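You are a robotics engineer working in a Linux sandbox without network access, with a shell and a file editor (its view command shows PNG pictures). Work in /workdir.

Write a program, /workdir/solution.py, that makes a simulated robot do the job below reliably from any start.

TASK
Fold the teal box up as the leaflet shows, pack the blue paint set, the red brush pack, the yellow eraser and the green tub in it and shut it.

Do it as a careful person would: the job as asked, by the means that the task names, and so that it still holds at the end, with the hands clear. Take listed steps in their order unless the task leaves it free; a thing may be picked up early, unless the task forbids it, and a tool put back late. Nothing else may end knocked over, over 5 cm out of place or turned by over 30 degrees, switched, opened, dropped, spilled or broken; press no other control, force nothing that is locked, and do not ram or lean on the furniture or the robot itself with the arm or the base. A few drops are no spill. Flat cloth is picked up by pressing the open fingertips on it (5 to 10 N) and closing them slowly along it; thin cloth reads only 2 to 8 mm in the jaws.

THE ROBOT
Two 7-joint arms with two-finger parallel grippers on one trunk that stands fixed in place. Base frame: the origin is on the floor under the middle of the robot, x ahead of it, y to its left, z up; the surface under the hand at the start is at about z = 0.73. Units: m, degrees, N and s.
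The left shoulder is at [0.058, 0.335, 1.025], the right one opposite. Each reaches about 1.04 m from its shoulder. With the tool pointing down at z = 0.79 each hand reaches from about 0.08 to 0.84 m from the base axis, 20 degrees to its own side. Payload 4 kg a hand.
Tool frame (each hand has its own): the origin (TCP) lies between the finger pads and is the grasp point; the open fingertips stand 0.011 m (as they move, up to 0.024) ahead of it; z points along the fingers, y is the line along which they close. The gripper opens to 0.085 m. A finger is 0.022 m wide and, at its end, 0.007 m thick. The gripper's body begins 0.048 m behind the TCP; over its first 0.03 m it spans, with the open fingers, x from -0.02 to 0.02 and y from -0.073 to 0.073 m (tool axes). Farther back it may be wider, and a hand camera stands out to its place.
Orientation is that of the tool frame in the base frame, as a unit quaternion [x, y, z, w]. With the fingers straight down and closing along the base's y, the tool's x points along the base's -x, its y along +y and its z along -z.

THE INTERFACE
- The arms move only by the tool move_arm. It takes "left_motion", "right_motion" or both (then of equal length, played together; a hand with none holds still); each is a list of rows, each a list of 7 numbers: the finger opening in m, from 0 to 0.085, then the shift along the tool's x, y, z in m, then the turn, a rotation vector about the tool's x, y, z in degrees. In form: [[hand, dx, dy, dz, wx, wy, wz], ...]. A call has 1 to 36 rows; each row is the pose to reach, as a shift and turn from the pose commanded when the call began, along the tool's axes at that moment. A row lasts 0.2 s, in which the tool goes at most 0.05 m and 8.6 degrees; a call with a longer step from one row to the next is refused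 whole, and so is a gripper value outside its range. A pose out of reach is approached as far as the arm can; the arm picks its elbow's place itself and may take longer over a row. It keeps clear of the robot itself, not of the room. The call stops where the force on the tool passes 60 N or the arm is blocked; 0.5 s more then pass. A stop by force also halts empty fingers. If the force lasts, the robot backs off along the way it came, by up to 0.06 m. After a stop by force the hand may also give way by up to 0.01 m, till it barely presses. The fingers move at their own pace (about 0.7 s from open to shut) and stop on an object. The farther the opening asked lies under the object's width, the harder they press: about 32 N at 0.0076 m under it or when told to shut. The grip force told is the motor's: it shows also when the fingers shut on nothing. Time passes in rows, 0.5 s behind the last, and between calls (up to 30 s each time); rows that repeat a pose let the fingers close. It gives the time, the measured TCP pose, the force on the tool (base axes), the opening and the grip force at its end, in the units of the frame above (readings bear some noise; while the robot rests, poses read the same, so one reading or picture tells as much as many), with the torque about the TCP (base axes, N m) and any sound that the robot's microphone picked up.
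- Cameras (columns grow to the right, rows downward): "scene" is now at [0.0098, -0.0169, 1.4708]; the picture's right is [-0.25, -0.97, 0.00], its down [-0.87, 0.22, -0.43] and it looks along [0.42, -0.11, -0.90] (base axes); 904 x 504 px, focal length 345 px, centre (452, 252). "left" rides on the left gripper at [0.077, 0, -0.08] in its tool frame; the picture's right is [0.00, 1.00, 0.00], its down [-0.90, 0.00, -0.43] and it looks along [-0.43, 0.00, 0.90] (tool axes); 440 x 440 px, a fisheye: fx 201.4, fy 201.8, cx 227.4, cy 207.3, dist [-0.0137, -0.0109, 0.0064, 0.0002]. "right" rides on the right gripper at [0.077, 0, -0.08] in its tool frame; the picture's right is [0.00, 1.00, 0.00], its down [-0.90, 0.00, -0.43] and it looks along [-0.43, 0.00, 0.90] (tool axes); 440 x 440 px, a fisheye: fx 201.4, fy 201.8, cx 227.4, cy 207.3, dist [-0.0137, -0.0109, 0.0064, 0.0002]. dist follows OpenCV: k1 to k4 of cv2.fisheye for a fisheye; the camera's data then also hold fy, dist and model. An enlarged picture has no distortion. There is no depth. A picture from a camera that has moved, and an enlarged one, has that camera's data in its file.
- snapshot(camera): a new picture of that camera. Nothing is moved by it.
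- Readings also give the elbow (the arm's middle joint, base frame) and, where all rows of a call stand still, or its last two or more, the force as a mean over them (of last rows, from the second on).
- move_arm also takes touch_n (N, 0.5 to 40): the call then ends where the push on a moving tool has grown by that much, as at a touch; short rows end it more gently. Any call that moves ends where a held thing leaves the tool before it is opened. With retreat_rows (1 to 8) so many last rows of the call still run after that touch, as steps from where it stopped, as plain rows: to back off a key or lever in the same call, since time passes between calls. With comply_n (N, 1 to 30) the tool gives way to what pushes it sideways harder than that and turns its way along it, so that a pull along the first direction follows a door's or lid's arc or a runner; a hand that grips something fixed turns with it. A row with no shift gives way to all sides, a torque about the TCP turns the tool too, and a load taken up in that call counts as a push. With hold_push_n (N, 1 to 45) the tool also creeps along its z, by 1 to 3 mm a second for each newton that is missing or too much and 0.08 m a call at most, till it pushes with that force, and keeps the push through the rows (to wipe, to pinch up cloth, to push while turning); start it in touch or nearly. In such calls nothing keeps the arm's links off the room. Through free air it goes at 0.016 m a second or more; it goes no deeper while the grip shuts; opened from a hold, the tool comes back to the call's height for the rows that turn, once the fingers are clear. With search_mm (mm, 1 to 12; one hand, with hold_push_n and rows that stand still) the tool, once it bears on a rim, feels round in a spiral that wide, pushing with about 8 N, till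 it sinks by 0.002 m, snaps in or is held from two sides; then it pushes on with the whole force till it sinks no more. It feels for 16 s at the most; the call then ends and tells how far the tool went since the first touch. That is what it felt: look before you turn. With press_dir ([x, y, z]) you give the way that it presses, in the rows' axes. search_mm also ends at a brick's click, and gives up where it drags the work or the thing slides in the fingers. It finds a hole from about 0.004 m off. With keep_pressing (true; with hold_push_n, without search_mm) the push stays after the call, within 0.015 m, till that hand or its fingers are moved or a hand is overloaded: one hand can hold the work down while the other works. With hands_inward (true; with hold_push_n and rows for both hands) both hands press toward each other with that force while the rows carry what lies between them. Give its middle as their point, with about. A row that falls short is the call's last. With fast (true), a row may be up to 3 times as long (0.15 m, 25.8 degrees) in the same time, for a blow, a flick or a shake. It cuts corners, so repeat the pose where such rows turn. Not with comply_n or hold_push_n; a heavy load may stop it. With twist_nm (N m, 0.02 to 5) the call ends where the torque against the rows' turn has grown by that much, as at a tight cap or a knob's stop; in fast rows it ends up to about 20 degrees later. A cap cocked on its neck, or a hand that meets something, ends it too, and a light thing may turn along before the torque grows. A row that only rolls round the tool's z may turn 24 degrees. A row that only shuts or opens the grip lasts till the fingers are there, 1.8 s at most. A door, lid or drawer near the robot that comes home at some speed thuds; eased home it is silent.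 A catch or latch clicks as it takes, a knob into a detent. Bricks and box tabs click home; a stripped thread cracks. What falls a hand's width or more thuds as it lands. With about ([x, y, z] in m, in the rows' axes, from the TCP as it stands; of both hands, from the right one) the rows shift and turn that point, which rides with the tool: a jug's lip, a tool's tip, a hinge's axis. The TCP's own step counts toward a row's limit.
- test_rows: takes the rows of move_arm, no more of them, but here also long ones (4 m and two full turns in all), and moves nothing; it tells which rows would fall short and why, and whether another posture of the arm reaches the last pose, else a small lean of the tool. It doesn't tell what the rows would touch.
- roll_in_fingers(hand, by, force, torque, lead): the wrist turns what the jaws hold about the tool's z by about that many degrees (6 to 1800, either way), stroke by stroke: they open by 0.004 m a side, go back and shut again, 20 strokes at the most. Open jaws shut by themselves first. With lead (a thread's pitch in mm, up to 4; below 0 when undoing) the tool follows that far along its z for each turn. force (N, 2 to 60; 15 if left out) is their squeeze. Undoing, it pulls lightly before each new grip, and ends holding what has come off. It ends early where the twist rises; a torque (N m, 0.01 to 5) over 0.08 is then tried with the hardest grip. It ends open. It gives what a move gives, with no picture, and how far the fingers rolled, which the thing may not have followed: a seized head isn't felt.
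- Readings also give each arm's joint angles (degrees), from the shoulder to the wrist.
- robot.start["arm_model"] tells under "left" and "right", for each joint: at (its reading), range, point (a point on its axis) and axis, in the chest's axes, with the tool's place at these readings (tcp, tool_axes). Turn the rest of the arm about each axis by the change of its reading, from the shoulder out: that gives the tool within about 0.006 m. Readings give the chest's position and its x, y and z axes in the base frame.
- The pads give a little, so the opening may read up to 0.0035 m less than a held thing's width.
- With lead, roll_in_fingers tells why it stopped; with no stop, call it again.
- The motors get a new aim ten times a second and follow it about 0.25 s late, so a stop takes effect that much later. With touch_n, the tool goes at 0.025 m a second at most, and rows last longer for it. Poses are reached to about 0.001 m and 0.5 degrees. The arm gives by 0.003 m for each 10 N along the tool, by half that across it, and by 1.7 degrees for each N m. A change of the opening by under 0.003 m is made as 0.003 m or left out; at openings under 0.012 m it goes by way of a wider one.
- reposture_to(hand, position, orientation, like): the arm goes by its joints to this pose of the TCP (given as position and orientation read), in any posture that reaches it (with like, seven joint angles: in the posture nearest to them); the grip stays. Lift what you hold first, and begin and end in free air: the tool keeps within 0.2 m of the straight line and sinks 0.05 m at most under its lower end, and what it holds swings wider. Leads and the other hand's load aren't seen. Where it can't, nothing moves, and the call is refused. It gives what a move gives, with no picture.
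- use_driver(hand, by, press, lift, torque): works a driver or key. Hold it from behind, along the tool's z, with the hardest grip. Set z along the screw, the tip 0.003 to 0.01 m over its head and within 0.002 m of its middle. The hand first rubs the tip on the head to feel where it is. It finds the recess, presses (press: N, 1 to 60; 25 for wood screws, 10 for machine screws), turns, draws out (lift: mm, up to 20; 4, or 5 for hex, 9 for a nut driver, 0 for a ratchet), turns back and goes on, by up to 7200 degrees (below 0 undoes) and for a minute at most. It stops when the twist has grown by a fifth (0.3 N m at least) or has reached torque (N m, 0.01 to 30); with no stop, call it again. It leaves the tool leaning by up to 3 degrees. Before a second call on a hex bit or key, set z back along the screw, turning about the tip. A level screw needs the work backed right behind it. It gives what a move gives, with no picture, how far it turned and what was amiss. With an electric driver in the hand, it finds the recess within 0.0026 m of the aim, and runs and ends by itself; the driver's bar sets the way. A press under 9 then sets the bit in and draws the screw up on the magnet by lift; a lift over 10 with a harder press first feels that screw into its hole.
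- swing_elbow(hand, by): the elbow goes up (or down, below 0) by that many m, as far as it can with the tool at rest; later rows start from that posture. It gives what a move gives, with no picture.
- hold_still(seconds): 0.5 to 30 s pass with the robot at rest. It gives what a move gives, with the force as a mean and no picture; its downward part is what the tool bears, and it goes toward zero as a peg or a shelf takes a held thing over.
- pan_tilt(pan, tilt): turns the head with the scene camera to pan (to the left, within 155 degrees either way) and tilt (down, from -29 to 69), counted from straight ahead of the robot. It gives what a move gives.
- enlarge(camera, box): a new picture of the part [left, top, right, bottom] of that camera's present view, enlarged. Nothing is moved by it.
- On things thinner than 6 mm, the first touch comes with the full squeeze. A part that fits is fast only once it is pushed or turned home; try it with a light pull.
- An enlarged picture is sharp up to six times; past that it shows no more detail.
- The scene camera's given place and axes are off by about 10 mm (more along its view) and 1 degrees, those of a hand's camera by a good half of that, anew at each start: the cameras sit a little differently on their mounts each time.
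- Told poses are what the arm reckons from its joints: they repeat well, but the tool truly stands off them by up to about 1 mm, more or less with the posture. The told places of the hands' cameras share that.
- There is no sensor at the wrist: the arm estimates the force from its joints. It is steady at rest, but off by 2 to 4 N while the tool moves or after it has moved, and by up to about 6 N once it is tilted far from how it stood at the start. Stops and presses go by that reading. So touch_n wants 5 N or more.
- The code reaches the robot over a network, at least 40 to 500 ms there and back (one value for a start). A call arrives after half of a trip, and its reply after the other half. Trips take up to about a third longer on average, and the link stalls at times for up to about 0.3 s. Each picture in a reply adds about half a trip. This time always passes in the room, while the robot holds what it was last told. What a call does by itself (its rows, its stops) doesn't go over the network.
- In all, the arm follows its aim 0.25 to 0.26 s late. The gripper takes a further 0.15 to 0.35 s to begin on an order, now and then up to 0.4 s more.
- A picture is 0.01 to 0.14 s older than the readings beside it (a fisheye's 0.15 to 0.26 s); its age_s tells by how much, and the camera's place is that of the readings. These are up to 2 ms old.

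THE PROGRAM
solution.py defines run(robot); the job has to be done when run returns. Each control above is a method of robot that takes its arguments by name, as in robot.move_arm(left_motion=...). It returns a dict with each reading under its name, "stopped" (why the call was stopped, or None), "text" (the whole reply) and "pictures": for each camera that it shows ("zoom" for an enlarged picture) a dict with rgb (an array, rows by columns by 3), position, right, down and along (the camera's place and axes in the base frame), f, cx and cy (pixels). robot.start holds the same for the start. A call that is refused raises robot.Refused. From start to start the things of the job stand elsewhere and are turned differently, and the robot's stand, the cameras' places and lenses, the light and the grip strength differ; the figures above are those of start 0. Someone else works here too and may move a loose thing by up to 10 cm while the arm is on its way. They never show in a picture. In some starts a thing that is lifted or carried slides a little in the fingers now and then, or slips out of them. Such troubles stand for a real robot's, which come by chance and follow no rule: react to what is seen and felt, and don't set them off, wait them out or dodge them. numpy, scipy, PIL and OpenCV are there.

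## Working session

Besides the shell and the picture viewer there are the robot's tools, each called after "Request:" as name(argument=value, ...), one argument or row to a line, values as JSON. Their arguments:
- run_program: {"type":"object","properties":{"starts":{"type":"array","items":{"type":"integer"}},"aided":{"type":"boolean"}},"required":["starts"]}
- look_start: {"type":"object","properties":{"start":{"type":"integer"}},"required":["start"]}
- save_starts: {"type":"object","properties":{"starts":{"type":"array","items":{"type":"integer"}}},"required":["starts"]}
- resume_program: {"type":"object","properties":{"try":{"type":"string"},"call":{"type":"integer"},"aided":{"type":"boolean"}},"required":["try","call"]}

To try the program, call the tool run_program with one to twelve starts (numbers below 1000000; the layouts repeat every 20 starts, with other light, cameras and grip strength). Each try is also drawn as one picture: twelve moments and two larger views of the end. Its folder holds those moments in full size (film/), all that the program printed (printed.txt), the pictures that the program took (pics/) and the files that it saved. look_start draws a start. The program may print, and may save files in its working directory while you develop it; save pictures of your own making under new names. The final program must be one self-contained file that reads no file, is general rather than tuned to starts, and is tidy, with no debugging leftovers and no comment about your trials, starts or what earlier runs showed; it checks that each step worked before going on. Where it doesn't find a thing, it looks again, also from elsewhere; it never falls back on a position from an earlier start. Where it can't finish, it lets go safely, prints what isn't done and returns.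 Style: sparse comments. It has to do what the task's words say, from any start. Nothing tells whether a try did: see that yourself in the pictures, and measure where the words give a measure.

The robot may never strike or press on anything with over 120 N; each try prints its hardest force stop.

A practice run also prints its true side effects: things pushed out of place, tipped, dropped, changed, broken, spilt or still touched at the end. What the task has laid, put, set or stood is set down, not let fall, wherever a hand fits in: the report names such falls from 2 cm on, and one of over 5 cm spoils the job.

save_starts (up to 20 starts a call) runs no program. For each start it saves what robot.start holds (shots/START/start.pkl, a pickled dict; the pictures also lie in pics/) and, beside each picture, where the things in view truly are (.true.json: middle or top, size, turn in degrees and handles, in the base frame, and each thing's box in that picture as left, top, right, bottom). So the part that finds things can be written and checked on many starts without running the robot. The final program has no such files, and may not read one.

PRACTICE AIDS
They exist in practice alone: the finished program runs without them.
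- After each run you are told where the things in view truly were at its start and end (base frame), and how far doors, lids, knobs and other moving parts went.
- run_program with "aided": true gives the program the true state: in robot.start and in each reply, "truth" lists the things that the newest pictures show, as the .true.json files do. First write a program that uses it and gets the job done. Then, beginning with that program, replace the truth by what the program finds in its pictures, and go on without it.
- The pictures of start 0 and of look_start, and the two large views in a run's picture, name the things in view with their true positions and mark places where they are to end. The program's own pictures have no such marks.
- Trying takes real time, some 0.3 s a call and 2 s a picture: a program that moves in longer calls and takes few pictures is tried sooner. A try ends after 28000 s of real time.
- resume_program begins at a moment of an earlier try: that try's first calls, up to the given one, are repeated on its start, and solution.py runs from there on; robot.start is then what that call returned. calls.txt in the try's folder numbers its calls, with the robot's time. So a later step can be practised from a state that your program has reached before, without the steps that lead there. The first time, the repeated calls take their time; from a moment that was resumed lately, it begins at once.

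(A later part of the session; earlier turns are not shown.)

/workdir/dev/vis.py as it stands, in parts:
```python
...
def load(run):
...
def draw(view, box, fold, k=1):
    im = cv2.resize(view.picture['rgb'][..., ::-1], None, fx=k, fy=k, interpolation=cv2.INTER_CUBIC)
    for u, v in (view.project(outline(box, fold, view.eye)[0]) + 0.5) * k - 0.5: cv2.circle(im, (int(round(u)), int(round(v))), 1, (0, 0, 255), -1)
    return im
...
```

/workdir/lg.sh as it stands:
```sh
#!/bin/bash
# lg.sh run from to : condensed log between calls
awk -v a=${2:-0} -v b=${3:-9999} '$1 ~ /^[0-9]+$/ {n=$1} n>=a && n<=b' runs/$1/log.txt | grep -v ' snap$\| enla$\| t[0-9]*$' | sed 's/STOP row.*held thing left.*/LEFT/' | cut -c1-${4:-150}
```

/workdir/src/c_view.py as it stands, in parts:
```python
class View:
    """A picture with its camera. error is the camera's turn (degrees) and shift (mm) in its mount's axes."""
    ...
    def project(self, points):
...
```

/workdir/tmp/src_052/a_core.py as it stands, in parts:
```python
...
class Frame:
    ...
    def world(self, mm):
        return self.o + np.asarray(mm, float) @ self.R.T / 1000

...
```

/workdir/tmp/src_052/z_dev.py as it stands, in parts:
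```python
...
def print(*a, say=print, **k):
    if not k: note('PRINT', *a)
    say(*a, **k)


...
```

Request:
run_program(
  starts=[4,10,14,1],
  aided=true,
)

```text
start 4: the program ran to its end; ended at 837 s after 333 calls; force stops 0; side effects: none; picture: runs/053_start4/film.png
truly, at the start (base frame, m): teal box middle [0.392, -0.167, 0.731], turned 170.0 degrees; blue paint set middle [0.419, 0.258, 0.752], turned -42.0 degrees; teal box inside top [0.392, -0.169, 0.733], turned 170.0 degrees; red brush pack middle [0.478, 0.323, 0.751], turned -42.0 degrees; yellow eraser middle [0.323, 0.214, 0.751], turned -42.0 degrees; green tub middle [0.385, 0.157, 0.76], turned -42.0 degrees; teal box front wall middle [0.411, -0.056, 0.731], turned to -0.0 degrees (shut 90.0, open 0.0); teal box left front ear middle [0.517, -0.075, 0.731], turned to -0.0 degrees (shut 90.0, open 0.0); teal box wall top middle [0.416, -0.028, 0.731], turned to -0.0 degrees (shut 90.0, open 0.0); teal box left side middle [0.497, -0.186, 0.731], turned to -0.0 degrees (shut 90.0, open 0.0); teal box inner wall middle [0.421, 0.0, 0.731], turned to -0.0 degrees (shut 90.0, open 0.0); starter goods board middle [0.411, 0.249, 0.736], turned -42.0 degrees; starter box leaflet middle [0.669, -0.229, 0.863], turned -88.0 degrees; teal box right front ear middle [0.306, -0.037, 0.731], turned to -0.0 degrees (shut 90.0, open 0.0); teal box right side middle [0.286, -0.148, 0.731], turned to -0.0 degrees (shut 90.0, open 0.0); teal box back wall middle [0.372, -0.277, 0.731], turned to -0.0 degrees (shut 90.0, open 0.0)
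truly, at the end (base frame, m): teal box middle [0.386, -0.104, 0.732], turned -169.0 degrees; blue paint set middle [0.419, 0.258, 0.752], turned -42.0 degrees; teal box inside top [0.386, -0.106, 0.733], turned -169.0 degrees; red brush pack middle [0.478, 0.323, 0.751], turned -42.0 degrees; yellow eraser middle [0.323, 0.214, 0.751], turned -42.0 degrees; green tub middle [0.385, 0.157, 0.76], turned -42.0 degrees; starter goods board middle [0.411, 0.249, 0.736], turned -42.0 degrees; teal box lid flap middle [0.447, -0.42, 0.732], turned to 0.0 degrees (shut 90.0, open 0.0); teal box lid middle [0.428, -0.32, 0.731], turned to 0.0 degrees (shut 90.0, open 0.0); teal box right lid wing middle [0.333, -0.341, 0.732], turned to 0.1 degrees (shut 90.0, open 0.0); teal box left lid wing middle [0.523, -0.305, 0.732], turned to 0.0 degrees (shut 90.0, open 0.0); teal box wall top middle [0.365, 0.002, 0.781], turned to 35.1 degrees (shut 90.0, open 0.0); teal box right back ear middle [0.349, -0.197, 0.758], turned to 89.7 degrees (shut 90.0, open 0.0); teal box inner wall middle [0.37, -0.023, 0.787], turned to 73.5 degrees (shut 90.0, open 0.0); teal box back wall middle [0.407, -0.215, 0.732], turned to -0.0 degrees (shut 90.0, open 0.0); teal box left back ear middle [0.455, -0.177, 0.758], turned to 87.2 degrees (shut 90.0, open 0.0)
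truly, parts that move: teal box front wall turns from 90 (shut) to 0 (open) degrees: -0 at the start, -0.1 to 110.1 on the way, 63.7 at the end; teal box left front ear turns from 90 (shut) to 0 (open) degrees: -0 at the start, -27.6 to 149.1 on the way, 88.3 at the end; teal box wall top turns from 90 (shut) to 0 (open) degrees: -0 at the start, -1.7 to 62.1 on the way, 35.1 at the end; teal box left side turns from 90 (shut) to 0 (open) degrees: -0 at the start, -0 to 146.1 on the way, 87.3 at the end; teal box inner wall turns from 90 (shut) to 0 (open) degrees: -0 at the start, -0 to 126.7 on the way, 73.5 at the end; teal box right front ear turns from 90 (shut) to 0 (open) degrees: -0 at the start, -27.9 to 149.6 on the way, 89.1 at the end; teal box right side turns from 90 (shut) to 0 (open) degrees: -0 at the start, -0 to 146.7 on the way, 87.7 at the end; teal box back wall turns from 90 (shut) to 0 (open) degrees: -0 at the start, -0.9 to 0.1 on the way, -0 at the end
Trouble: locking the front wall
Trouble: locking the front wall
Trouble: locking the front wall
GAVE UP fold_front

start 10: the program ran to its end; ended at 518 s after 199 calls; force stops 0; side effects: none; picture: runs/053_start10/film.png
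truly, at the start (base frame, m): teal box middle [0.537, -0.136, 0.731], turned -156.0 degrees; blue paint set middle [0.537, 0.237, 0.752], turned 142.0 degrees; teal box inside top [0.538, -0.138, 0.733], turned -156.0 degrees; red brush pack middle [0.483, 0.168, 0.751], turned 142.0 degrees; yellow eraser middle [0.629, 0.289, 0.751], turned 142.0 degrees; green tub middle [0.563, 0.34, 0.76], turned 142.0 degrees; starter goods board middle [0.544, 0.247, 0.736], turned 142.0 degrees; teal box front wall middle [0.491, -0.034, 0.731], turned to -0.0 degrees (shut 90.0, open 0.0); teal box right front ear middle [0.393, -0.077, 0.731], turned to -0.0 degrees (shut 90.0, open 0.0); teal box wall top middle [0.479, -0.007, 0.731], turned to -0.0 degrees (shut 90.0, open 0.0); teal box inner wall middle [0.468, 0.019, 0.731], turned to -0.0 degrees (shut 90.0, open 0.0); teal box right side middle [0.439, -0.18, 0.731], turned to -0.0 degrees (shut 90.0, open 0.0); teal box left front ear middle [0.589, 0.01, 0.731], turned to -0.0 degrees (shut 90.0, open 0.0); teal box left side middle [0.635, -0.092, 0.731], turned to -0.0 degrees (shut 90.0, open 0.0); teal box back wall middle [0.583, -0.239, 0.731], turned to -0.0 degrees (shut 90.0, open 0.0); teal box right back ear middle [0.485, -0.282, 0.731], turned to 0.0 degrees (shut 90.0, open 0.0)
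truly, at the end (base frame, m): teal box middle [0.509, -0.213, 0.732], turned 167.0 degrees; blue paint set middle [0.537, 0.237, 0.752], turned 142.0 degrees; teal box inside top [0.509, -0.215, 0.733], turned 167.0 degrees; red brush pack middle [0.483, 0.168, 0.751], turned 142.0 degrees; yellow eraser middle [0.629, 0.289, 0.751], turned 142.0 degrees; green tub middle [0.563, 0.34, 0.76], turned 142.0 degrees; teal box lid middle [0.46, -0.426, 0.731], turned to 0.0 degrees (shut 90.0, open 0.0); teal box right back ear middle [0.394, -0.299, 0.756], turned to -18.0 degrees (shut 90.0, open 0.0); teal box right lid wing middle [0.365, -0.408, 0.732], turned to 0.0 degrees (shut 90.0, open 0.0); teal box lid flap middle [0.437, -0.526, 0.731], turned to 0.0 degrees (shut 90.0, open 0.0); teal box back wall middle [0.484, -0.322, 0.731], turned to -0.0 degrees (shut 90.0, open 0.0); teal box left back ear middle [0.574, -0.342, 0.755], turned to -10.0 degrees (shut 90.0, open 0.0); starter goods board middle [0.544, 0.247, 0.736], turned 142.0 degrees; teal box left lid wing middle [0.553, -0.452, 0.732], turned to 0.2 degrees (shut 90.0, open 0.0); teal box right side middle [0.427, -0.194, 0.757], turned to 83.7 degrees (shut 90.0, open 0.0); teal box left side middle [0.594, -0.232, 0.757], turned to 77.9 degrees (shut 90.0, open 0.0)
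truly, parts that move: teal box front wall turns from 90 (shut) to 0 (open) degrees: -0 at the start, -0 to -0 on the way, 0 at the end; teal box right front ear turns from 90 (shut) to 0 (open) degrees: -0 at the start, -38.3 to 155.7 on the way, 91.8 at the end; teal box wall top turns from 90 (shut) to 0 (open) degrees: -0 at the start, -0 to 0.5 on the way, 0.5 at the end; teal box inner wall turns from 90 (shut) to 0 (open) degrees: -0 at the start, -0 to -0 on the way, 0 at the end; teal box right side turns from 90 (shut) to 0 (open) degrees: -0 at the start, -0 to 149.2 on the way, 83.7 at the end; teal box left front ear turns from 90 (shut) to 0 (open) degrees: -0 at the start, -23.9 to 148.2 on the way, 88.6 at the end; teal box left side turns from 90 (shut) to 0 (open) degrees: -0 at the start, -0 to 144.8 on the way, 77.9 at the end; teal box back wall turns from 90 (shut) to 0 (open) degrees: -0 at the start, -0.9 to -0 on the way, -0 at the end
Trouble: folding the front ear
Trouble: folding the front ear
Trouble: folding the front ear
GAVE UP fold_ears

start 14: the program ran to its end; ended at 1043 s after 382 calls; force stops 0; side effects: none; picture: runs/053_start14/film.png
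truly, at the start (base frame, m): teal box middle [0.559, -0.168, 0.731], turned -172.0 degrees; blue paint set middle [0.656, 0.192, 0.752], turned -76.0 degrees; teal box inside top [0.56, -0.17, 0.733], turned -172.0 degrees; red brush pack middle [0.741, 0.214, 0.751], turned -76.0 degrees; yellow eraser middle [0.551, 0.209, 0.751], turned -76.0 degrees; green tub middle [0.572, 0.128, 0.76], turned -76.0 degrees; teal box right side middle [0.453, -0.183, 0.731], turned to -0.0 degrees (shut 90.0, open 0.0); starter goods board middle [0.644, 0.189, 0.736], turned -76.0 degrees; teal box right front ear middle [0.438, -0.071, 0.731], turned to -0.0 degrees (shut 90.0, open 0.0); teal box right back ear middle [0.469, -0.294, 0.731], turned to 0.0 degrees (shut 90.0, open 0.0); teal box front wall middle [0.544, -0.057, 0.731], turned to -0.0 degrees (shut 90.0, open 0.0); teal box wall top middle [0.54, -0.028, 0.731], turned to -0.0 degrees (shut 90.0, open 0.0); teal box back wall middle [0.575, -0.28, 0.731], turned to -0.0 degrees (shut 90.0, open 0.0); teal box inner wall middle [0.536, 0.0, 0.731], turned to -0.0 degrees (shut 90.0, open 0.0); teal box left side middle [0.666, -0.154, 0.731], turned to -0.0 degrees (shut 90.0, open 0.0); teal box right lid wing middle [0.494, -0.402, 0.731], turned to 0.0 degrees (shut 90.0, open 0.0)
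truly, at the end (base frame, m): teal box middle [0.447, -0.2, 0.731], turned 179.0 degrees; blue paint set middle [0.656, 0.192, 0.752], turned -76.0 degrees; teal box inside top [0.447, -0.202, 0.733], turned 179.0 degrees; red brush pack middle [0.726, 0.21, 0.751], turned -78.0 degrees; yellow eraser middle [0.551, 0.209, 0.751], turned -76.0 degrees; green tub middle [0.572, 0.128, 0.76], turned -76.0 degrees; teal box lid flap middle [0.444, -0.47, 0.844], turned to 80.5 degrees (shut 90.0, open 0.0); teal box right lid wing middle [0.367, -0.399, 0.802], turned to 86.8 degrees (shut 90.0, open 0.0); teal box left lid wing middle [0.523, -0.401, 0.802], turned to 86.7 degrees (shut 90.0, open 0.0); teal box lid middle [0.445, -0.407, 0.783], turned to 17.3 degrees (shut 90.0, open 0.0); teal box right back ear middle [0.393, -0.282, 0.757], turned to 91.9 degrees (shut 90.0, open 0.0); teal box left back ear middle [0.5, -0.283, 0.757], turned to 91.0 degrees (shut 90.0, open 0.0); teal box back wall middle [0.446, -0.312, 0.737], turned to 12.6 degrees (shut 90.0, open 0.0); teal box right side middle [0.366, -0.199, 0.757], turned to 89.3 degrees (shut 90.0, open 0.0); teal box left side middle [0.529, -0.201, 0.757], turned to 89.3 degrees (shut 90.0, open 0.0); starter goods board middle [0.644, 0.189, 0.736], turned -76.0 degrees
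truly, parts that move: teal box right side turns from 90 (shut) to 0 (open) degrees: -0 at the start, -0 to 148.7 on the way, 89.3 at the end; teal box right front ear turns from 90 (shut) to 0 (open) degrees: -0 at the start, -36.1 to 157.5 on the way, 89.6 at the end; teal box right back ear turns from 90 (shut) to 0 (open) degrees: 0 at the start, -36 to 155.3 on the way, 91.9 at the end; teal box front wall turns from 90 (shut) to 0 (open) degrees: -0 at the start, -0.1 to 90.8 on the way, 89.4 at the end; teal box wall top turns from 90 (shut) to 0 (open) degrees: -0 at the start, -1.4 to 95.7 on the way, 90.5 at the end; teal box back wall turns from 90 (shut) to 0 (open) degrees: -0 at the start, -1 to 90.5 on the way, 12.6 at the end; teal box inner wall turns from 90 (shut) to 0 (open) degrees: -0 at the start, -0 to 109.7 on the way, 88.7 at the end; teal box left side turns from 90 (shut) to 0 (open) degrees: -0 at the start, -0 to 146.8 on the way, 89.3 at the end
Trouble: packing the red brush pack
Trouble: packing the red brush pack
Trouble: packing the red brush pack
GAVE UP pack

start 1: the program ran to its end; ended at 831 s after 349 calls; force stops 0; side effects: none; picture: runs/053_start1/film.png
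truly, at the start (base frame, m): teal box middle [0.472, -0.249, 0.731], turned 142.0 degrees; blue paint set middle [0.421, 0.212, 0.752], turned 36.0 degrees; teal box inside top [0.471, -0.251, 0.733], turned 142.0 degrees; red brush pack middle [0.37, 0.283, 0.751], turned 36.0 degrees; yellow eraser middle [0.444, 0.108, 0.751], turned 36.0 degrees; green tub middle [0.512, 0.157, 0.76], turned 36.0 degrees; teal box front wall middle [0.541, -0.161, 0.731], turned to -0.0 degrees (shut 90.0, open 0.0); starter goods board middle [0.428, 0.202, 0.736], turned 36.0 degrees; teal box wall top middle [0.559, -0.138, 0.731], turned to -0.0 degrees (shut 90.0, open 0.0); teal box inner wall middle [0.577, -0.116, 0.731], turned to -0.0 degrees (shut 90.0, open 0.0); teal box right front ear middle [0.457, -0.095, 0.731], turned to -0.0 degrees (shut 90.0, open 0.0); teal box right side middle [0.388, -0.184, 0.731], turned to -0.0 degrees (shut 90.0, open 0.0); teal box left front ear middle [0.626, -0.227, 0.731], turned to -0.0 degrees (shut 90.0, open 0.0); teal box left side middle [0.557, -0.315, 0.731], turned to -0.0 degrees (shut 90.0, open 0.0); teal box back wall middle [0.403, -0.338, 0.731], turned to -0.0 degrees (shut 90.0, open 0.0); teal box right back ear middle [0.319, -0.272, 0.731], turned to 0.0 degrees (shut 90.0, open 0.0)
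truly, at the end (base frame, m): teal box middle [0.459, -0.198, 0.731], turned 178.0 degrees; blue paint set middle [0.421, 0.212, 0.752], turned 36.0 degrees; teal box inside top [0.459, -0.2, 0.733], turned 178.0 degrees; red brush pack middle [0.369, 0.287, 0.751], turned 36.0 degrees; yellow eraser middle [0.444, 0.108, 0.751], turned 36.0 degrees; green tub middle [0.512, 0.157, 0.76], turned 36.0 degrees; teal box lid flap middle [0.447, -0.472, 0.839], turned to 81.2 degrees (shut 90.0, open 0.0); teal box right lid wing middle [0.372, -0.397, 0.8], turned to 87.4 degrees (shut 90.0, open 0.0); teal box left lid wing middle [0.528, -0.404, 0.8], turned to 87.0 degrees (shut 90.0, open 0.0); teal box lid middle [0.45, -0.407, 0.781], turned to 13.2 degrees (shut 90.0, open 0.0); starter goods board middle [0.428, 0.202, 0.736], turned 36.0 degrees; teal box right back ear middle [0.402, -0.279, 0.757], turned to 90.4 degrees (shut 90.0, open 0.0); teal box back wall middle [0.454, -0.31, 0.738], turned to 14.1 degrees (shut 90.0, open 0.0); teal box left back ear middle [0.508, -0.283, 0.757], turned to 90.8 degrees (shut 90.0, open 0.0); teal box right side middle [0.377, -0.195, 0.757], turned to 89.2 degrees (shut 90.0, open 0.0); teal box left side middle [0.541, -0.202, 0.757], turned to 89.2 degrees (shut 90.0, open 0.0)
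truly, parts that move: teal box front wall turns from 90 (shut) to 0 (open) degrees: -0 at the start, -0.1 to 90.8 on the way, 89.4 at the end; teal box wall top turns from 90 (shut) to 0 (open) degrees: -0 at the start, -1.5 to 93 on the way, 89.9 at the end; teal box inner wall turns from 90 (shut) to 0 (open) degrees: -0 at the start, -0 to 110.1 on the way, 89.3 at the end; teal box right front ear turns from 90 (shut) to 0 (open) degrees: -0 at the start, -27.9 to 152.8 on the way, 89.6 at the end; teal box right side turns from 90 (shut) to 0 (open) degrees: -0 at the start, -0 to 146.6 on the way, 89.2 at the end; teal box left front ear turns from 90 (shut) to 0 (open) degrees: -0 at the start, -24.7 to 149.9 on the way, 89.6 at the end; teal box left side turns from 90 (shut) to 0 (open) degrees: -0 at the start, -0 to 145.1 on the way, 89.2 at the end; teal box back wall turns from 90 (shut) to 0 (open) degrees: -0 at the start, -0.5 to 90.5 on the way, 14.1 at the end
Trouble: packing the red brush pack
Trouble: packing the red brush pack
Trouble: packing the red brush pack
GAVE UP pack
```

```bash
cd /workdir; grep -n "== stage" runs/053_start1/log.txt runs/053_start14/log.txt runs/053_start4/log.txt runs/053_start10/log.txt | cut -c1-100; n=$(grep "stage 7" runs/053_start1/log.txt | sed 's/.*call //;s/)//'); ./lg.sh 053_start1 $n $((n+22)) 170
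```

```text
runs/053_start1/log.txt:1:== stage 0 survey (after call 0)
runs/053_start1/log.txt:30:== stage 1 place_blank (after call 28)
runs/053_start1/log.txt:49:== stage 2 fold_sides (after call 43)
runs/053_start1/log.txt:94:== stage 3 fold_ears (after call 85)
runs/053_start1/log.txt:145:== stage 4 fold_front (after call 130)
runs/053_start1/log.txt:202:== stage 5 raise_back (after call 182)
runs/053_start1/log.txt:227:== stage 6 fold_lid (after call 203)
runs/053_start1/log.txt:263:== stage 7 pack (after call 232)
runs/053_start14/log.txt:1:== stage 0 survey (after call 0)
runs/053_start14/log.txt:30:== stage 1 place_blank (after call 28)
runs/053_start14/log.txt:46:== stage 2 fold_sides (after call 41)
runs/053_start14/log.txt:91:== stage 3 fold_ears (after call 83)
runs/053_start14/log.txt:142:== stage 4 fold_front (after call 128)
runs/053_start14/log.txt:208:== stage 5 raise_back (after call 188)
runs/053_start14/log.txt:233:== stage 6 fold_lid (after call 209)
runs/053_start14/log.txt:269:== stage 7 pack (after call 238)
runs/053_start4/log.txt:1:== stage 0 survey (after call 0)
runs/053_start4/log.txt:30:== stage 1 place_blank (after call 28)
runs/053_start4/log.txt:77:== stage 2 fold_sides (after call 64)
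runs/053_start4/log.txt:122:== stage 3 fold_ears (after call 106)
runs/053_start4/log.txt:172:== stage 4 fold_front (after call 150)
runs/053_start10/log.txt:1:== stage 0 survey (after call 0)
runs/053_start10/log.txt:30:== stage 1 place_blank (after call 28)
runs/053_start10/log.txt:53:== stage 2 fold_sides (after call 49)
runs/053_start10/log.txt:98:== stage 3 fold_ears (after call 91)
232 park:696 t601 L(0,170,110.4) w50.4
== stage 7 pack (after call 232)
    good m0.4 red brush pack [-114.  481.] z12 err [5. 2.] y-1 foot12
234 pick:1111 t604 L(-113,481,110.6) w45.5
    good m0.3 red brush pack [-118.  479.] z12 err [-0. -0.] y-0 foot12
236 pick:1121 t607 L(-118,480,20.6) w45.5
237 pick:1122 t608 L(-117,480,18.6) w26.0
238 pick:1125 t610 L(-118,479,111.3) w45.5
239 park:696 t614 L(-0,170,109.8) w45.5
    good m0.3 red brush pack [-114.  481.] z12 err [5. 1.] y-0 foot12
241 pick:1111 t617 L(-114,481,109.7) w45.5
    good m0.3 red brush pack [-118.  479.] z12 err [-0. -0.] y0 foot12
243 pick:1121 t620 L(-119,478,18.9) w45.5
244 pick:1122 t621 L(-118,479,17.0) w25.5
245 pick:1125 t623 L(-118,478,109.7) w45.5
246 park:696 t626 L(0,170,109.1) w45.5
    good m0.3 red brush pack [-114.  481.] z12 err [5. 1.] y-0 foot12
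248 pick:1111 t630 L(-115,480,109.8) w45.5
    good m0.4 red brush pack [-119.  479.] z12 err [-0. -0.] y0 foot12
250 pick:1121 t632 L(-119,479,19.9) w45.1
251 pick:1122 t634 L(-119,479,17.8) w25.5
252 pick:1125 t636 L(-120,479,110.3) w45.5
253 park:696 t639 L(-0,170,110.7) w45.5
    good m0.3 red brush pack [-114.  481.] z12 err [4. 1.] y-0 foot12
```

```bash
cd /workdir && ls runs/053_start1; sed -n '280,284p' runs/053_start1/calls.txt | cut -c1-300; python3 - <<'E'
import pickle
for r in ('052_start16','053_start14','053_start1'):
    I=pickle.load(open('/workdir/runs/%s/index.pkl'%r,'rb'))
    print(r,[(i['n'],round(i['last']['left_grip_width']*1000,1),i['last']['left_grasp_force']) for i in I if 'put' in i['where']])
E
n=238; ./lg.sh 053_start14 $n $((n+25)) 170
```

```text
calls.txt
film
film.png
index.pkl
log.txt
pics
printed.txt
solution.py
stage0.pkl
stage1.pkl
stage2.pkl
stage3.pkl
stage4.pkl
stage5.pkl
stage6.pkl
stage7.pkl
280 694.2 s move_arm
281 694.3 s snapshot
282 696.6 s move_arm
283 698.0 s move_arm
284 700.3 s move_arm
052_start16 [(255, 25.5, 10.7), (257, 25.5, 10.7), (259, 25.5, 10.4), (269, 52.5, 18.7), (271, 51.9, 19.3), (273, 51.9, 18.7), (283, 43.5, 10.3), (285, 43.5, 10.0), (287, 43.5, 9.7), (297, 36.0, 18.4), (299, 36.0, 18.3), (301, 36.0, 17.6)]
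053_start14 []
053_start1 []
238 park:696 t700 L(-0,169,110.2) w49.9
== stage 7 pack (after call 238)
    good red brush pack None 
    good red brush pack None 
241 locate:1096 t706 L(49,322,187.6) w80.0
    good m1.1 red brush pack [287. 421.] z12 err [-1.  1.] y-0 foot12
243 pick:1111 t710 L(287,421,110.8) w44.9
    good m0.3 red brush pack [287. 420.] z12 err [-1.  1.] y0 foot12
245 pick:1121 t713 L(287,420,21.3) w44.9
246 pick:1122 t714 L(288,419,19.2) w25.5
247 pick:1125 t717 L(288,420,111.2) w45.3
248 park:696 t723 L(-1,170,109.8) w45.3
    good red brush pack None 
    good red brush pack None 
251 locate:1096 t728 L(49,322,188.0) w80.5
    good m1.1 red brush pack [287. 420.] z12 err [-1.  1.] y-1 foot12
253 pick:1111 t731 L(287,420,109.8) w45.5
    good m0.3 red brush pack [286. 420.] z12 err [-1.  1.] y0 foot12
255 pick:1121 t735 L(286,420,20.0) w45.3
256 pick:1122 t736 L(287,419,18.0) w26.0
257 pick:1125 t739 L(287,419,110.9) e(1,-2,1) w45.5
258 park:696 t744 L(1,170,109.8) w45.5
    good red brush pack None 
    good red brush pack None 
261 locate:1096 t749 L(48,322,187.6) w80.5
    good m1.3 red brush pack [285. 421.] z12 err [-2.  1.] y-1 foot12
263 pick:1111 t753 L(285,421,108.9) w45.5
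```

```bash
cd /workdir && ./lg.sh 053_start10 91 135 170; echo; ./lg.sh 053_start1 130 182 170
```

```text
    saw S+ 86/86
== stage 3 fold_ears (after call 91)
 92 hold:704 t211 R(0,-50,81.9) w50.5 box(-1,1 y-0 t0)
 94 hold:707 t213 R(-1,-50,13.3) w50.5
 95 hold:710 t215 R(1,-50,7.2) e(1,0,8) F(-3,-0,14) w51.3
 96 hold:712 t216 R(1,-50,7.2) e(1,0,7) F(-3,-0,14) w51.3
 98 bend_ear:884 t220 L(-123,118,14.3) w0.0
 99 bend_ear:885 t223 L(-48,51,13.6) w0.0 box(4,-1 y-1 t0) EF- 156 S- 85
101 bend_ear:887 t233 L(-49,115,84.3) w0.0 EF- 92 S- 84
102 bend_ear:888 t235 L(-0,189,110.0) w0.0
    saw S- 83/84 EF- 91/92
104 bend_ear:884 t238 L(122,117,14.3) w0.0 box(-0,1 y1 t0)
105 bend_ear:885 t242 L(47,51,14.5) w0.0 EF+ 148 S+ 80
107 bend_ear:887 t252 L(48,114,82.9) w0.0 EF+ 88
108 bend_ear:888 t254 L(0,189,109.7) w0.0
    saw S+ -1/80 EF+ -20/88
110 bend_ear:884 t257 L(122,117,12.7) w0.0
111 bend_ear:885 t261 L(47,51,13.8) w0.0 EF+ 148
113 bend_ear:887 t272 L(48,114,83.4) w0.0 EF+ 89
114 bend_ear:888 t273 L(0,189,109.8) w0.0
    saw S+ -0/79 EF+ -20/89
116 bend_ear:884 t276 L(122,117,12.7) w0.0
117 bend_ear:885 t279 L(45,51,12.3) e(-2,-1,-2) w0.0 EF+ 147
119 bend_ear:887 t289 L(48,114,84.0) w0.0 EF+ 89
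120 bend_ear:888 t290 L(1,190,110.0) w0.0
    saw S+ -0/79 EF+ -20/89
122 bend_ear:884 t294 L(122,117,12.8) w0.0
123 bend_ear:885 t297 L(47,51,13.8) w0.0 EF+ 148
125 bend_ear:887 t308 L(48,114,83.6) w0.0 EF+ 89
126 bend_ear:888 t310 L(1,189,109.2) w0.0
    saw S+ -0/79 EF+ -20/89
PRINT Trouble: folding the front ear
128 let_go:726 t313 L(0,188,216.3) w12.2
129 let_go:726 t318 R(-1,-71,217.7) e(-0,0,-6) w62.7
130 let_go:728 t321 L(-182,425,285.7) w0.0
131 let_go:728 t323 R(-28,-217,280.4) e(-0,1,-6) w0.0
132 hold:704 t326 R(1,-53,82.4) e(1,-3,0) w49.8
134 hold:707 t328 R(-0,-51,13.7) w49.8
135 hold:710 t329 R(1,-52,7.0) e(1,-2,8) F(-5,-1,17) w50.9

    saw S- 88/88 S+ 87/87
== stage 4 fold_front (after call 130)
131 hold:704 t314 R(1,-26,84.1) w49.9
133 hold:707 t316 R(0,-26,15.3) w49.9
134 hold:710 t317 R(1,-26,8.4) e(1,-0,8) F(-0,0,16) w51.3
135 hold:712 t319 R(1,-26,7.8) e(1,-3,13) F(-4,-5,31) w53.9
137 raise_front:913 t322 L(-1,189,93.3) w29.7
138 crack:830 t324 L(-1,189,28.6) w29.7
139 crack:832 t326 L(0,179,3.7) e(0,6,1) F(2,10,2) w31.7
140 crack:833 t331 L(1,152,46.8) e(1,6,7) F(-4,14,14) w32.3 I57 T5
141 crack:836 t334 I60 T3
142 crack:837 t336 L(-0,189,27.9) w30.4 I31 T1
143 raise_front:916 t338 L(-0,174,4.9) w30.4 I24 T-2
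144 raise_front:917 t342 L(0,118,77.6) w30.8 I57 T11 F29
145 raise_front:918 t345 L(-1,43,92.8) w30.4 I53 F80
146 raise_front:919 t349 L(0,161,123.1) w30.4 I31 T1 F37
    saw F 38/37 I 33/31
148 bend_top:928 t353 L(0,162,42.4) w0.0
149 bend_top:930 t359 L(0,91,66.8) e(0,2,0) F(0,6,0) w0.0 I39 T8 F90
150 bend_top:932 t362 L(1,80,54.5) e(0,-1,23) F(-9,11,37) w0.0 T73 I28 EF+ 96 EF- 98
151 bend_top:933 t369 L(1,80,53.5) e(1,-1,22) F(-7,9,34) w0.0 T84 I23 S+ 89 S- 90
152 bend_top:935 t371 L(-0,131,125.0) w0.0 I30 S+ 87 S- 88 T47 F52 EF- 90 EF+ 89
153 roll_front:942 t376 L(0,185,53.1) w49.5
154 roll_front:944 t379 L(-0,70,58.5) w49.9 F87
155 roll_front:945 t381 L(0,72,40.2) e(0,-0,2) w34.3 T73 I46 F90 EF+ 94
156 roll_front:946 t385 L(1,80,19.7) w20.9 T93 I68 F89 EF+ 90 S+ 90 S- 90
157 roll_front:947 t386 L(-0,84,20.6) e(-0,-5,1) F(2,-5,-5) w15.6 R(1,-24,8.0) e(2,-1,14) F(-3,-2,30) w53.9 box(-1,3 y1 t0) T77 I93
158 roll_front:948 t389 T74 I96
159 roll_front:949 t391 L(1,84,16.3) e(1,-4,20) F(-5,5,26) w15.2
160 roll_front:950 t394 I98
161 roll_front:951 t397 L(-0,81,111.2) w24.0 I57 S+ 87 S- 88 T51 F52
162 park:696 t400 L(0,169,110.4) w24.0
    saw F 50/52 I 36/57
164 roll_front:942 t405 L(-0,185,53.4) w49.9 box(-0,1 y1 t0)
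165 roll_front:944 t408 L(1,70,58.6) w50.4 F87
166 roll_front:945 t411 L(0,72,38.7) w34.3 T59 I64 F90 EF+ 92
167 roll_front:946 t414 L(0,81,17.4) e(0,1,-2) F(2,2,-5) w17.2 T74 I94 EF+ 90
168 roll_front:947 t416 L(-0,85,21.1) e(-0,-4,1) w9.7 T70 I110 S+ 88
170 roll_front:949 t420 L(1,85,17.3) e(1,-4,21) F(-7,6,27) w9.7 T80 I100 !! heard click, click
172 roll_front:951 t427 L(1,81,110.0) w24.4
173 park:696 t430 L(-1,170,109.9) w24.4
    saw F 90/90 I 20/100
175 seat_front:958 t433 L(1,82,61.9) w0.0
176 seat_front:960 t436 L(-0,80,52.9) e(-0,-2,23) F(-8,9,34) w0.0 T89 I90
177 seat_front:961 t440 S- 89
178 seat_front:963 t442 L(-1,82,110.6) w0.0
179 park:696 t443 L(-1,169,110.3) w0.0
    saw F 90/89 I 37/89
181 park:696 t445 L(-1,169,109.8) w0.0 R(-2,-26,46.8) e(-2,132,-67) w49.9 LEFT
182 park:696 t448 L(-1,170,109.9) w0.0 R(0,-170,110.0) w49.9
== stage 5 raise_back (after call 182)
```

```bash
cd /workdir && ./lg.sh 053_start14 144 184 150 | grep -v "park\|seat_front:9\(58\|61\|63\)"; echo; ./lg.sh 053_start4 151 205 150 | grep -v park
```

```text
144 raise_front:919 t399 L(0,160,123.4) w30.4 I31 T1 F38
    saw F 9/38 I 82/31
146 raise_front:913 t402 L(-0,189,92.7) w30.4
147 raise_front:916 t406 L(1,173,4.9) w30.4 I35 F48
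148 raise_front:917 t410 L(-0,118,76.9) w29.9 T3 F73
149 raise_front:918 t414 L(-0,43,91.1) w30.4 I41 T5 F90 EF+ 90
150 raise_front:919 t417 L(-0,160,123.2) w30.4 I30 T1 EF+ 87 F42
    saw F 42/42 I 32/30
152 bend_top:928 t423 L(1,160,45.0) w0.0
153 bend_top:930 t428 L(-1,91,67.1) e(-1,2,1) w0.0 I38 T7 F91 EF+ 90
154 bend_top:932 t431 L(-1,79,54.4) e(-1,-1,23) F(-7,10,34) w0.0 T77 I28 EF- 98 EF+ 96
155 bend_top:933 t438 T90 I23 S- 91
156 bend_top:935 t441 L(-1,131,126.2) w0.0 I29 S- 89 T50 EF- 93 F52 EF+ 87
157 roll_front:942 t445 L(-1,184,54.5) w49.7
158 roll_front:944 t449 L(1,70,58.6) w49.9 I31 F86 EF+ 89
159 roll_front:945 t452 L(1,73,39.4) w34.7 T77 I44 F89
160 roll_front:946 t456 L(1,79,18.0) F(5,-5,-3) w21.6 T96 I64 EF- 90 S+ 90
161 roll_front:947 t458 L(-1,84,19.0) e(-1,-5,-1) F(2,-9,-5) w17.7 R(-0,-23,7.9) e(1,1,12) F(-2,1,30) w54.5 box(0,4 y1 t0) T82 I84
162 roll_front:948 t461 T80 I87
163 roll_front:949 t463 L(0,84,15.4) e(0,-4,19) F(-5,2,29) w17.7
164 roll_front:950 t466 I90 T78
165 roll_front:951 t470 L(1,81,110.4) w25.3 I52 S+ 88 T54 F52 EF+ 87
    saw F 49/52 I 35/52
168 roll_front:942 t479 L(-0,185,53.6) w49.9 box(1,1 y0 t0)
169 roll_front:944 t482 L(0,71,58.7) w50.8 F86 EF+ 89
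170 roll_front:945 t485 L(1,72,40.1) e(1,-0,2) w33.6 T63 I59 F90
171 roll_front:946 t489 L(-0,80,17.6) w17.9 T82 I85 F89
172 roll_front:947 t491 L(-0,82,22.3) e(-0,-6,2) w13.6 R(0,-27,8.7) e(1,-0,14) F(1,-1,5) w50.4 T73 I100 LEFT
173 roll_front:947 t492 R(1,-27,7.6) e(2,0,12) F(-2,-0,36) w55.7
174 roll_front:947 t494 L(-0,83,22.0) e(-0,-6,2) F(4,-6,1) w12.9 I103
175 roll_front:948 t497 T70 I110
176 roll_front:949 t499 L(0,84,16.2) e(0,-5,20) F(-3,4,28) w9.7 T81 I99 !! heard click, click
178 roll_front:951 t506 L(0,81,110.3) w24.4
    saw F 84/90 I 24/99
182 seat_front:960 t517 L(0,81,53.0) e(0,-1,23) F(-7,10,37) w0.0 T89 I90 F91

151 hold:704 t356 R(0,-26,83.8) w50.0
153 hold:707 t359 R(0,-26,15.6) w50.0
154 hold:710 t361 R(0,-26,8.2) e(1,1,7) F(-1,-3,20) w51.2
155 hold:712 t362 R(1,-25,8.0) e(1,-2,10) F(-2,-7,26) w52.4
157 raise_front:913 t366 L(0,190,93.4) w29.5
158 crack:830 t368 L(-0,189,27.4) w29.5
159 crack:832 t370 L(0,177,3.9) e(0,4,1) F(-1,8,1) w30.8
160 crack:833 t375 L(0,152,46.1) e(0,7,6) F(-3,14,15) w31.6 I54 T6
161 crack:836 t378 I57 T4
162 crack:837 t380 L(1,189,29.2) w29.5 I29 T1
163 raise_front:916 t382 L(-0,173,4.2) w29.5 I21 T-2
164 raise_front:917 t386 L(-0,118,76.8) w30.0 I56 T11 F28
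165 raise_front:918 t390 L(-0,43,90.8) w29.5 I52 F81
166 raise_front:919 t393 L(0,160,123.5) w29.5 I30 T1 F38
    saw F 3/38 I 143/30
168 raise_front:913 t396 L(-1,190,92.1) w29.5
169 raise_front:916 t400 L(-0,174,4.7) w29.5 I34 F47
170 raise_front:917 t404 L(-0,118,76.6) w29.5 T3 F73
171 raise_front:918 t407 L(0,44,90.1) w30.0 I39 T5 F90 EF+ 90
172 raise_front:919 t411 L(-1,161,122.2) w29.5 I29 T1 EF+ 87 F42
    saw F 21/42 I 114/29
174 raise_front:913 t413 L(1,189,93.2) w29.5
175 raise_front:916 t417 L(0,173,4.7) w29.5 I30 F50
176 raise_front:917 t421 L(0,117,77.4) w29.5 F74
177 raise_front:918 t425 L(0,44,91.4) w30.0 I38 T5 F90 EF+ 90
178 raise_front:919 t428 L(0,160,123.1) w29.5 I28 T1 EF+ 87 F43
    saw F 22/43 I 186/28
180 bend_top:928 t433 L(0,159,21.7) w0.0 F45
181 bend_top:930 t438 L(-0,98,50.7) e(-0,2,1) F(-1,5,1) w0.0 I30 F90 EF+ 90 EF- 90
182 bend_top:932 t442 L(0,85,34.8) e(1,3,4) F(-2,7,5) w0.0 box(1,-3 y-1 t0) F108 EF- 149 EF+ 149 S+ 63 S- 63
183 bend_top:933 t448 F110 S+ 60 S- 60
184 bend_top:935 t451 L(-0,132,126.0) w0.0 S+ 70 S- 71 F63 EF- 89 EF+ 88
185 roll_front:942 t455 L(-1,185,55.1) w50.4
186 roll_front:944 t458 L(0,69,59.5) w50.8 T9 I46 F97 EF- 113 EF+ 112
187 roll_front:945 t461 L(2,67,46.7) e(2,-5,8) F(0,-2,9) w38.8 I64 EF+ 114 S+ 73 S- 72
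188 roll_front:946 t465 L(2,71,33.9) e(2,-9,13) F(-2,-6,19) w42.0 T7 I72 F92 EF+ 106 EF- 106
189 roll_front:947 t467 L(2,77,35.1) e(1,-11,14) w38.4 R(1,-27,9.0) e(2,-3,11) w50.0 T5 I80 F85 EF+ 97 EF- 97 LEFT
190 roll_front:947 t468 R(1,-27,8.1) e(2,-2,10) F(1,-8,29) w52.8 S- 74
191 roll_front:947 t469 L(2,79,35.1) e(1,-9,14) F(-3,-7,20) w37.7 I82 EF+ 95 EF- 95 S+ 74
192 roll_front:948 t472 L(2,84,34.0) e(1,-5,13) F(-3,-2,21) w37.7 I87 F80 EF+ 90 EF- 90 S- 76 S+ 76
193 roll_front:949 t475 L(3,74,18.7) e(2,-13,20) F(-3,-1,5) w44.0 R(1,-26,8.8) e(2,-2,11) w50.0 F87 T8 I93 EF- 97 S- 81 S+ 81 LEFT
194 roll_front:949 t476 R(1,-26,8.2) e(2,-2,10) F(0,-6,28) w52.8 I95
195 roll_front:949 t478 L(3,80,18.4) e(3,-9,20) F(-3,-0,5) w41.6 R(2,-26,8.8) e(3,-2,11) w50.0 box(2,-1 y-1 t0) F83 I101 EF- 90 S- 84 LEFT
196 roll_front:949 t479 R(1,-26,8.2) e(2,-2,10) F(-0,-7,29) w52.8 T6
197 roll_front:949 t482 L(4,80,17.1) e(4,-9,19) w39.6 R(1,-27,8.8) e(2,-3,11) F(-0,-4,5) w50.0 I107 S+ 84 LEFT
198 roll_front:949 t483 R(1,-26,8.0) e(2,-2,10) F(-0,-8,32) w53.2
199 roll_front:949 t485 L(4,81,16.8) e(4,-8,18) F(-0,-2,32) w40.0
200 roll_front:950 t488 F85 I114 T9 S- 86 S+ 86
201 roll_front:951 t491 L(-0,81,109.4) w35.1 I67 T2 F63
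    saw F 58/63 I -1/67
204 roll_front:942 t500 L(0,184,53.5) w50.0 box(-0,-0 y-0 t0)
205 roll_front:944 t503 L(0,69,58.7) w50.0 I70 F89
```

```bash
cd /workdir && cat > tmp/t13.py <<'E'
exec(open('/workdir/dev/vis.py').read())
ims=[]
for a in sys.argv[1:]:
    run,n=a.split(':'); I=load(run); k=pickle.load(open(sorted(glob.glob('/workdir/runs/%s/stage*.pkl'%run))[-1],'rb'))
    i=[i for i in I if i['n']>=int(n)][0]; v=View(i['pic'],np.array(k['error'][i['camera']]),i['mount'])
    im=draw(v,i['box'],i['fold']); c=v.project(i['box'].world([0,0,20])).astype(int); h=200
    im=cv2.copyMakeBorder(im,h,h,h+50,h+50,0)[c[1]:c[1]+2*h,c[0]:c[0]+2*h+100]; ims.append(im)
while len(ims)>3 and len(ims)%3: ims.append(ims[0]*0)
cv2.imwrite('/workdir/tmp/a.png',np.vstack([np.hstack(ims[i:i+3]) for i in range(0,len(ims),3)]))
E
python3 tmp/t13.py 053_start10:109 053_start4:167 053_start14:145
```

```text
(no output)
```

View /workdir/tmp/a.png

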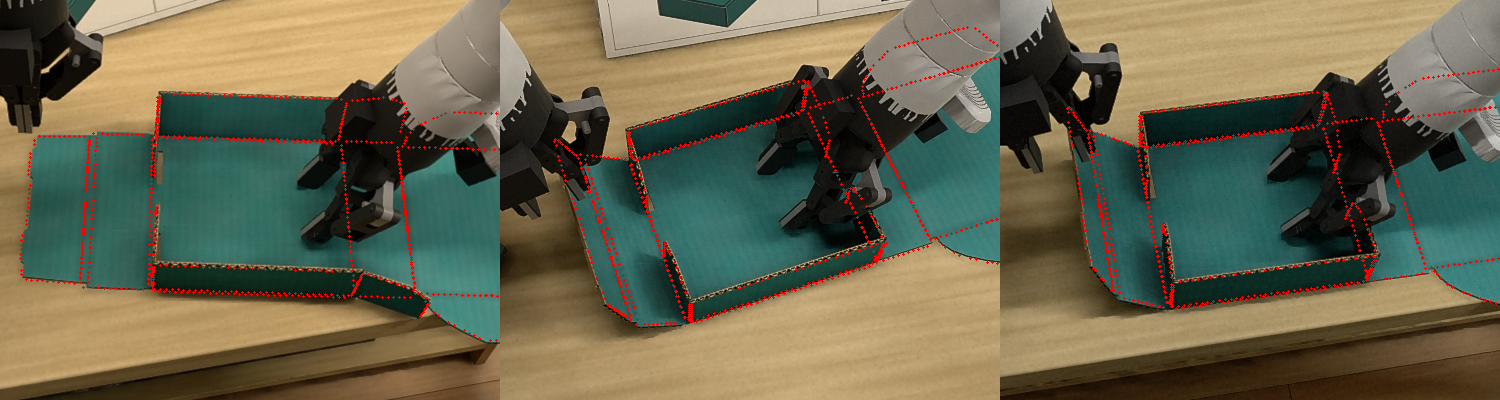

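```bash
cd /workdir && ./lg.sh 053_start4 28 64 190; grep -h "saw\|SHORT\|ERR" runs/053_start{1,14,10}/log.txt | cut -c1-110 | awk 'NR<70' | tr -s ' ' | tr '\n' '|'
```

```text
== stage 1 place_blank (after call 28)
 30 place_blank:802 t84 L(-128,-0,73.0) w30.0 R(126,1,72.8) w30.0
 32 carry:779 t87 L(-128,-0,27.7) w30.0 R(128,-0,27.7) w30.0
 33 carry:781 t88 L(-127,1,4.0) w30.0 R(125,-0,4.1) w30.0
 34 carry:782 t90 L(-110,1,9.1) w30.0 R(109,1,10.0) w30.0 box(-4,-2 y-0 t0)
 35 carry:786 t95 L(-122,3,6.1) e(-1,0,2) w30.0 R(83,84,6.8) e(1,-0,3) w30.0 box(-17,28 y15 t0)
 36 carry:789 t99 L(-127,1,10.0) e(0,1,-14) w30.0 R(127,2,14.5) e(-1,2,-9) w30.0 box(-2,-15 y-7 t0)
 37 carry:789 test
    SHORT {'left': [84.0, 48.0, 13.0, 94.0, 3.0, 39.0, 1.0], 'right': [45.0, 57.0, 37.0, 80.0, -35.0, 68.0, -79.0]} left hand would fall short: row 1 (row 1: the arm would meet the other arm
 38 carry:790 t100 L(-127,0,13.2) e(-0,-0,-57) w30.0 R(126,1,44.8) e(-1,-1,-30) w30.0
 39 carry:790 test
    SHORT {'left': [84.0, 47.0, 13.0, 94.0, 3.0, 39.0, 2.0], 'right': [46.0, 54.0, 38.0, 79.0, -33.0, 70.0, -80.0]} left hand would fall short: row 1 (row 1: the arm would meet the other arm
    saw ERR(-0,101 y1) MOVED to 0.389 -0.235 4
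 42 place_blank:802 t104 L(-126,92,26.9) e(-0,22,-45) w30.0 R(125,112,53.0) e(-1,43,-19) w30.0 box(-0,101 y1 t0)
 43 place_blank:802 test
    SHORT {'left': [82.0, 46.0, 12.0, 93.0, 3.0, 41.0, 4.0], 'right': [44.0, 52.0, 38.0, 83.0, -33.0, 68.0, -79.0]} left hand would fall short: row 1 (row 1: the arm would meet the other arm
    saw ERR(-2,105 y2)
 45 carry:779 t106 L(-127,90,26.8) e(-1,19,-0) w30.0 R(126,95,41.5) e(-1,25,14) w30.0 box(-2,105 y2 t0)
 46 carry:779 test
    SHORT {'left': [81.0, 46.0, 11.0, 92.0, 3.0, 41.0, 5.0], 'right': [42.0, 51.0, 36.0, 86.0, -32.0, 63.0, -80.0]} every row is in reach
 47 carry:789 t108 L(-145,90,37.8) e(-1,0,-9) w30.0 R(144,94,55.7) e(0,-0,-6) w30.0
 48 carry:790 t109 L(-145,89,39.6) e(-1,-0,-67) w30.0 R(143,94,85.4) e(-0,-1,-36) w30.0
 49 carry:790 test
    SHORT {'left': [83.0, 45.0, 11.0, 92.0, 4.0, 43.0, 3.0], 'right': [41.0, 49.0, 37.0, 81.0, -30.0, 70.0, -82.0]} left hand would fall short: row 1 (row 1: the arm would meet the other arm
    saw MOVED to 0.380 -0.134 5
 52 place_blank:802 t112 L(-138,-8,50.8) e(-10,-8,-22) w30.0 R(137,-7,79.0) e(9,-7,6) w30.0 box(1,-1 y0 t0)
 53 place_blank:802 test
    SHORT {'left': [83.0, 43.0, 11.0, 93.0, 4.0, 43.0, 5.0], 'right': [42.0, 49.0, 37.0, 81.0, -30.0, 70.0, -84.0]} left hand would fall short: row 1 (row 1: the arm would meet the other arm
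 55 carry:779 t115 L(-127,-1,28.6) w30.0 R(127,-1,28.0) w30.0
 56 carry:781 t116 L(-127,1,3.8) w30.0 R(127,0,4.0) w30.0
 57 carry:782 t118 L(-117,0,7.8) e(-7,0,-1) F(-9,2,-1) w31.6 R(116,1,11.8) e(6,0,3) F(10,-1,-1) w31.6
 58 carry:786 t123 L(-115,-1,4.8) e(-7,-1,-1) F(-9,-0,-3) w31.2 R(115,29,4.4) e(5,1,3) F(9,-0,-1) w31.2 box(1,12 y7 t0)
 59 carry:789 t125 L(-128,1,17.4) e(-0,1,-8) w30.0 R(127,0,17.4) e(-0,0,-4) w30.0 box(-0,-1 y0 t0)
 60 carry:790 t126 L(-128,0,21.5) e(-0,0,-64) w30.0 R(127,-0,47.1) e(-0,0,-35) w30.0
 61 carry:790 test
    SHORT {'left': [84.0, 46.0, 14.0, 94.0, 3.0, 40.0, 1.0], 'right': [44.0, 53.0, 33.0, 79.0, -29.0, 69.0, -82.0]} left hand would fall short: row 1 (row 1: the arm would meet the other arm
 63 place_blank:806 t131 L(-100,121,130.0) w30.0
== stage 2 fold_sides (after call 64)
 SHORT {'left': [54.0, 57.0, -30.0, 81.0, 48.0, 53.0, -12.0], 'right': [30.0, 60.0, 36.0, 72.0, -34.0, 71.0| SHORT {'left': [53.0, 56.0, -30.0, 81.0, 48.0, 53.0, -12.0], 'right': [30.0, 58.0, 37.0, 71.0, -33.0, 74.0| SHORT {'left': [28.0, 86.0, -105.0, 84.0, 90.0, 108.0, -78.0]} left hand would fall short: row 1 (row 1: t| saw S- 87/87| saw S+ 86/86| saw S- 84/84 EF- 89/90| saw S+ 81/81 EF+ 88/89| saw S- 85/85 EB- 92/90| saw S+ 83/83 EB+ 92/91| saw S- 88/88 S+ 87/87| saw F 38/37 I 33/31| saw F 50/52 I 36/57| saw F 90/90 I 20/100| saw F 90/89 I 37/89| saw EB- 91/90 EB+ 92/91| saw B 1/-0 L 22/-0 P 3/1| saw B 36/90 L 20/20 P -3/-1| saw B 39/90 L 11/12 W- 89/88| saw W- 89/88| saw B 40/90 L 13/15 W+ 86/87| saw W+ 86/87| saw B 13/14 L 15/13 P 81/82| saw P 81/82| SHORT {'left': [34.0, 47.0, -35.0, 75.0, 34.0, 66.0, -14.0], 'right': [-4.0, 53.0, -29.0, 61.0, 23.0, 78.0| saw MOVED to 0.441 -0.196 1| saw S- 88/88| saw S+ 88/87| saw S- 84/84 EF- 91/93| saw S+ 85/85 EF+ 86/87|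 saw S- 85/85 EB- 94/92| saw S+ 84/84 EB+ 93/91| saw S- 89/89 S+ 88/88| saw F 9/38 I 82/31| saw F 42/42 I 32/30| saw F 49/52 I 35/52| saw F 84/90 I 24/99| saw F 84/89 I 41/89| saw EB- 93/92 EB+ 92/91| saw B 1/-0 L 22/0 P 3/1| saw B 36/90 L 21/23 P -3/-1| saw B 36/90 L 15/17 W- 88/88| saw W- 88/88| saw B 43/90 L 13/17 W+ 87/88| saw W+ 87/88| saw B 13/13 L 17/17 P 81/80| saw P 81/80| saw MOVED to 0.512 -0.213 -4| saw S- 88/88| saw S+ 86/86| saw S- 83/84 EF- 91/92| saw S+ -1/80 EF+ -20/88| saw S+ -0/79 EF+ -20/89| saw S+ -0/79 EF+ -20/89| saw S+ -0/79 EF+ -20/89| saw S+ 0/78 EF+ -20/89| saw S+ 0/78 EF+ -20/89| saw S+ 0/78 EF+ -20/89| saw S+ 1/78 EF+ -20/89| saw S+ 1/78 EF+ -19/89| saw S+ 1/78 EF+ -20/89| saw S+ 1/78 EF+ -19/89| saw S+ 1/78 EF+ -20/89|
```

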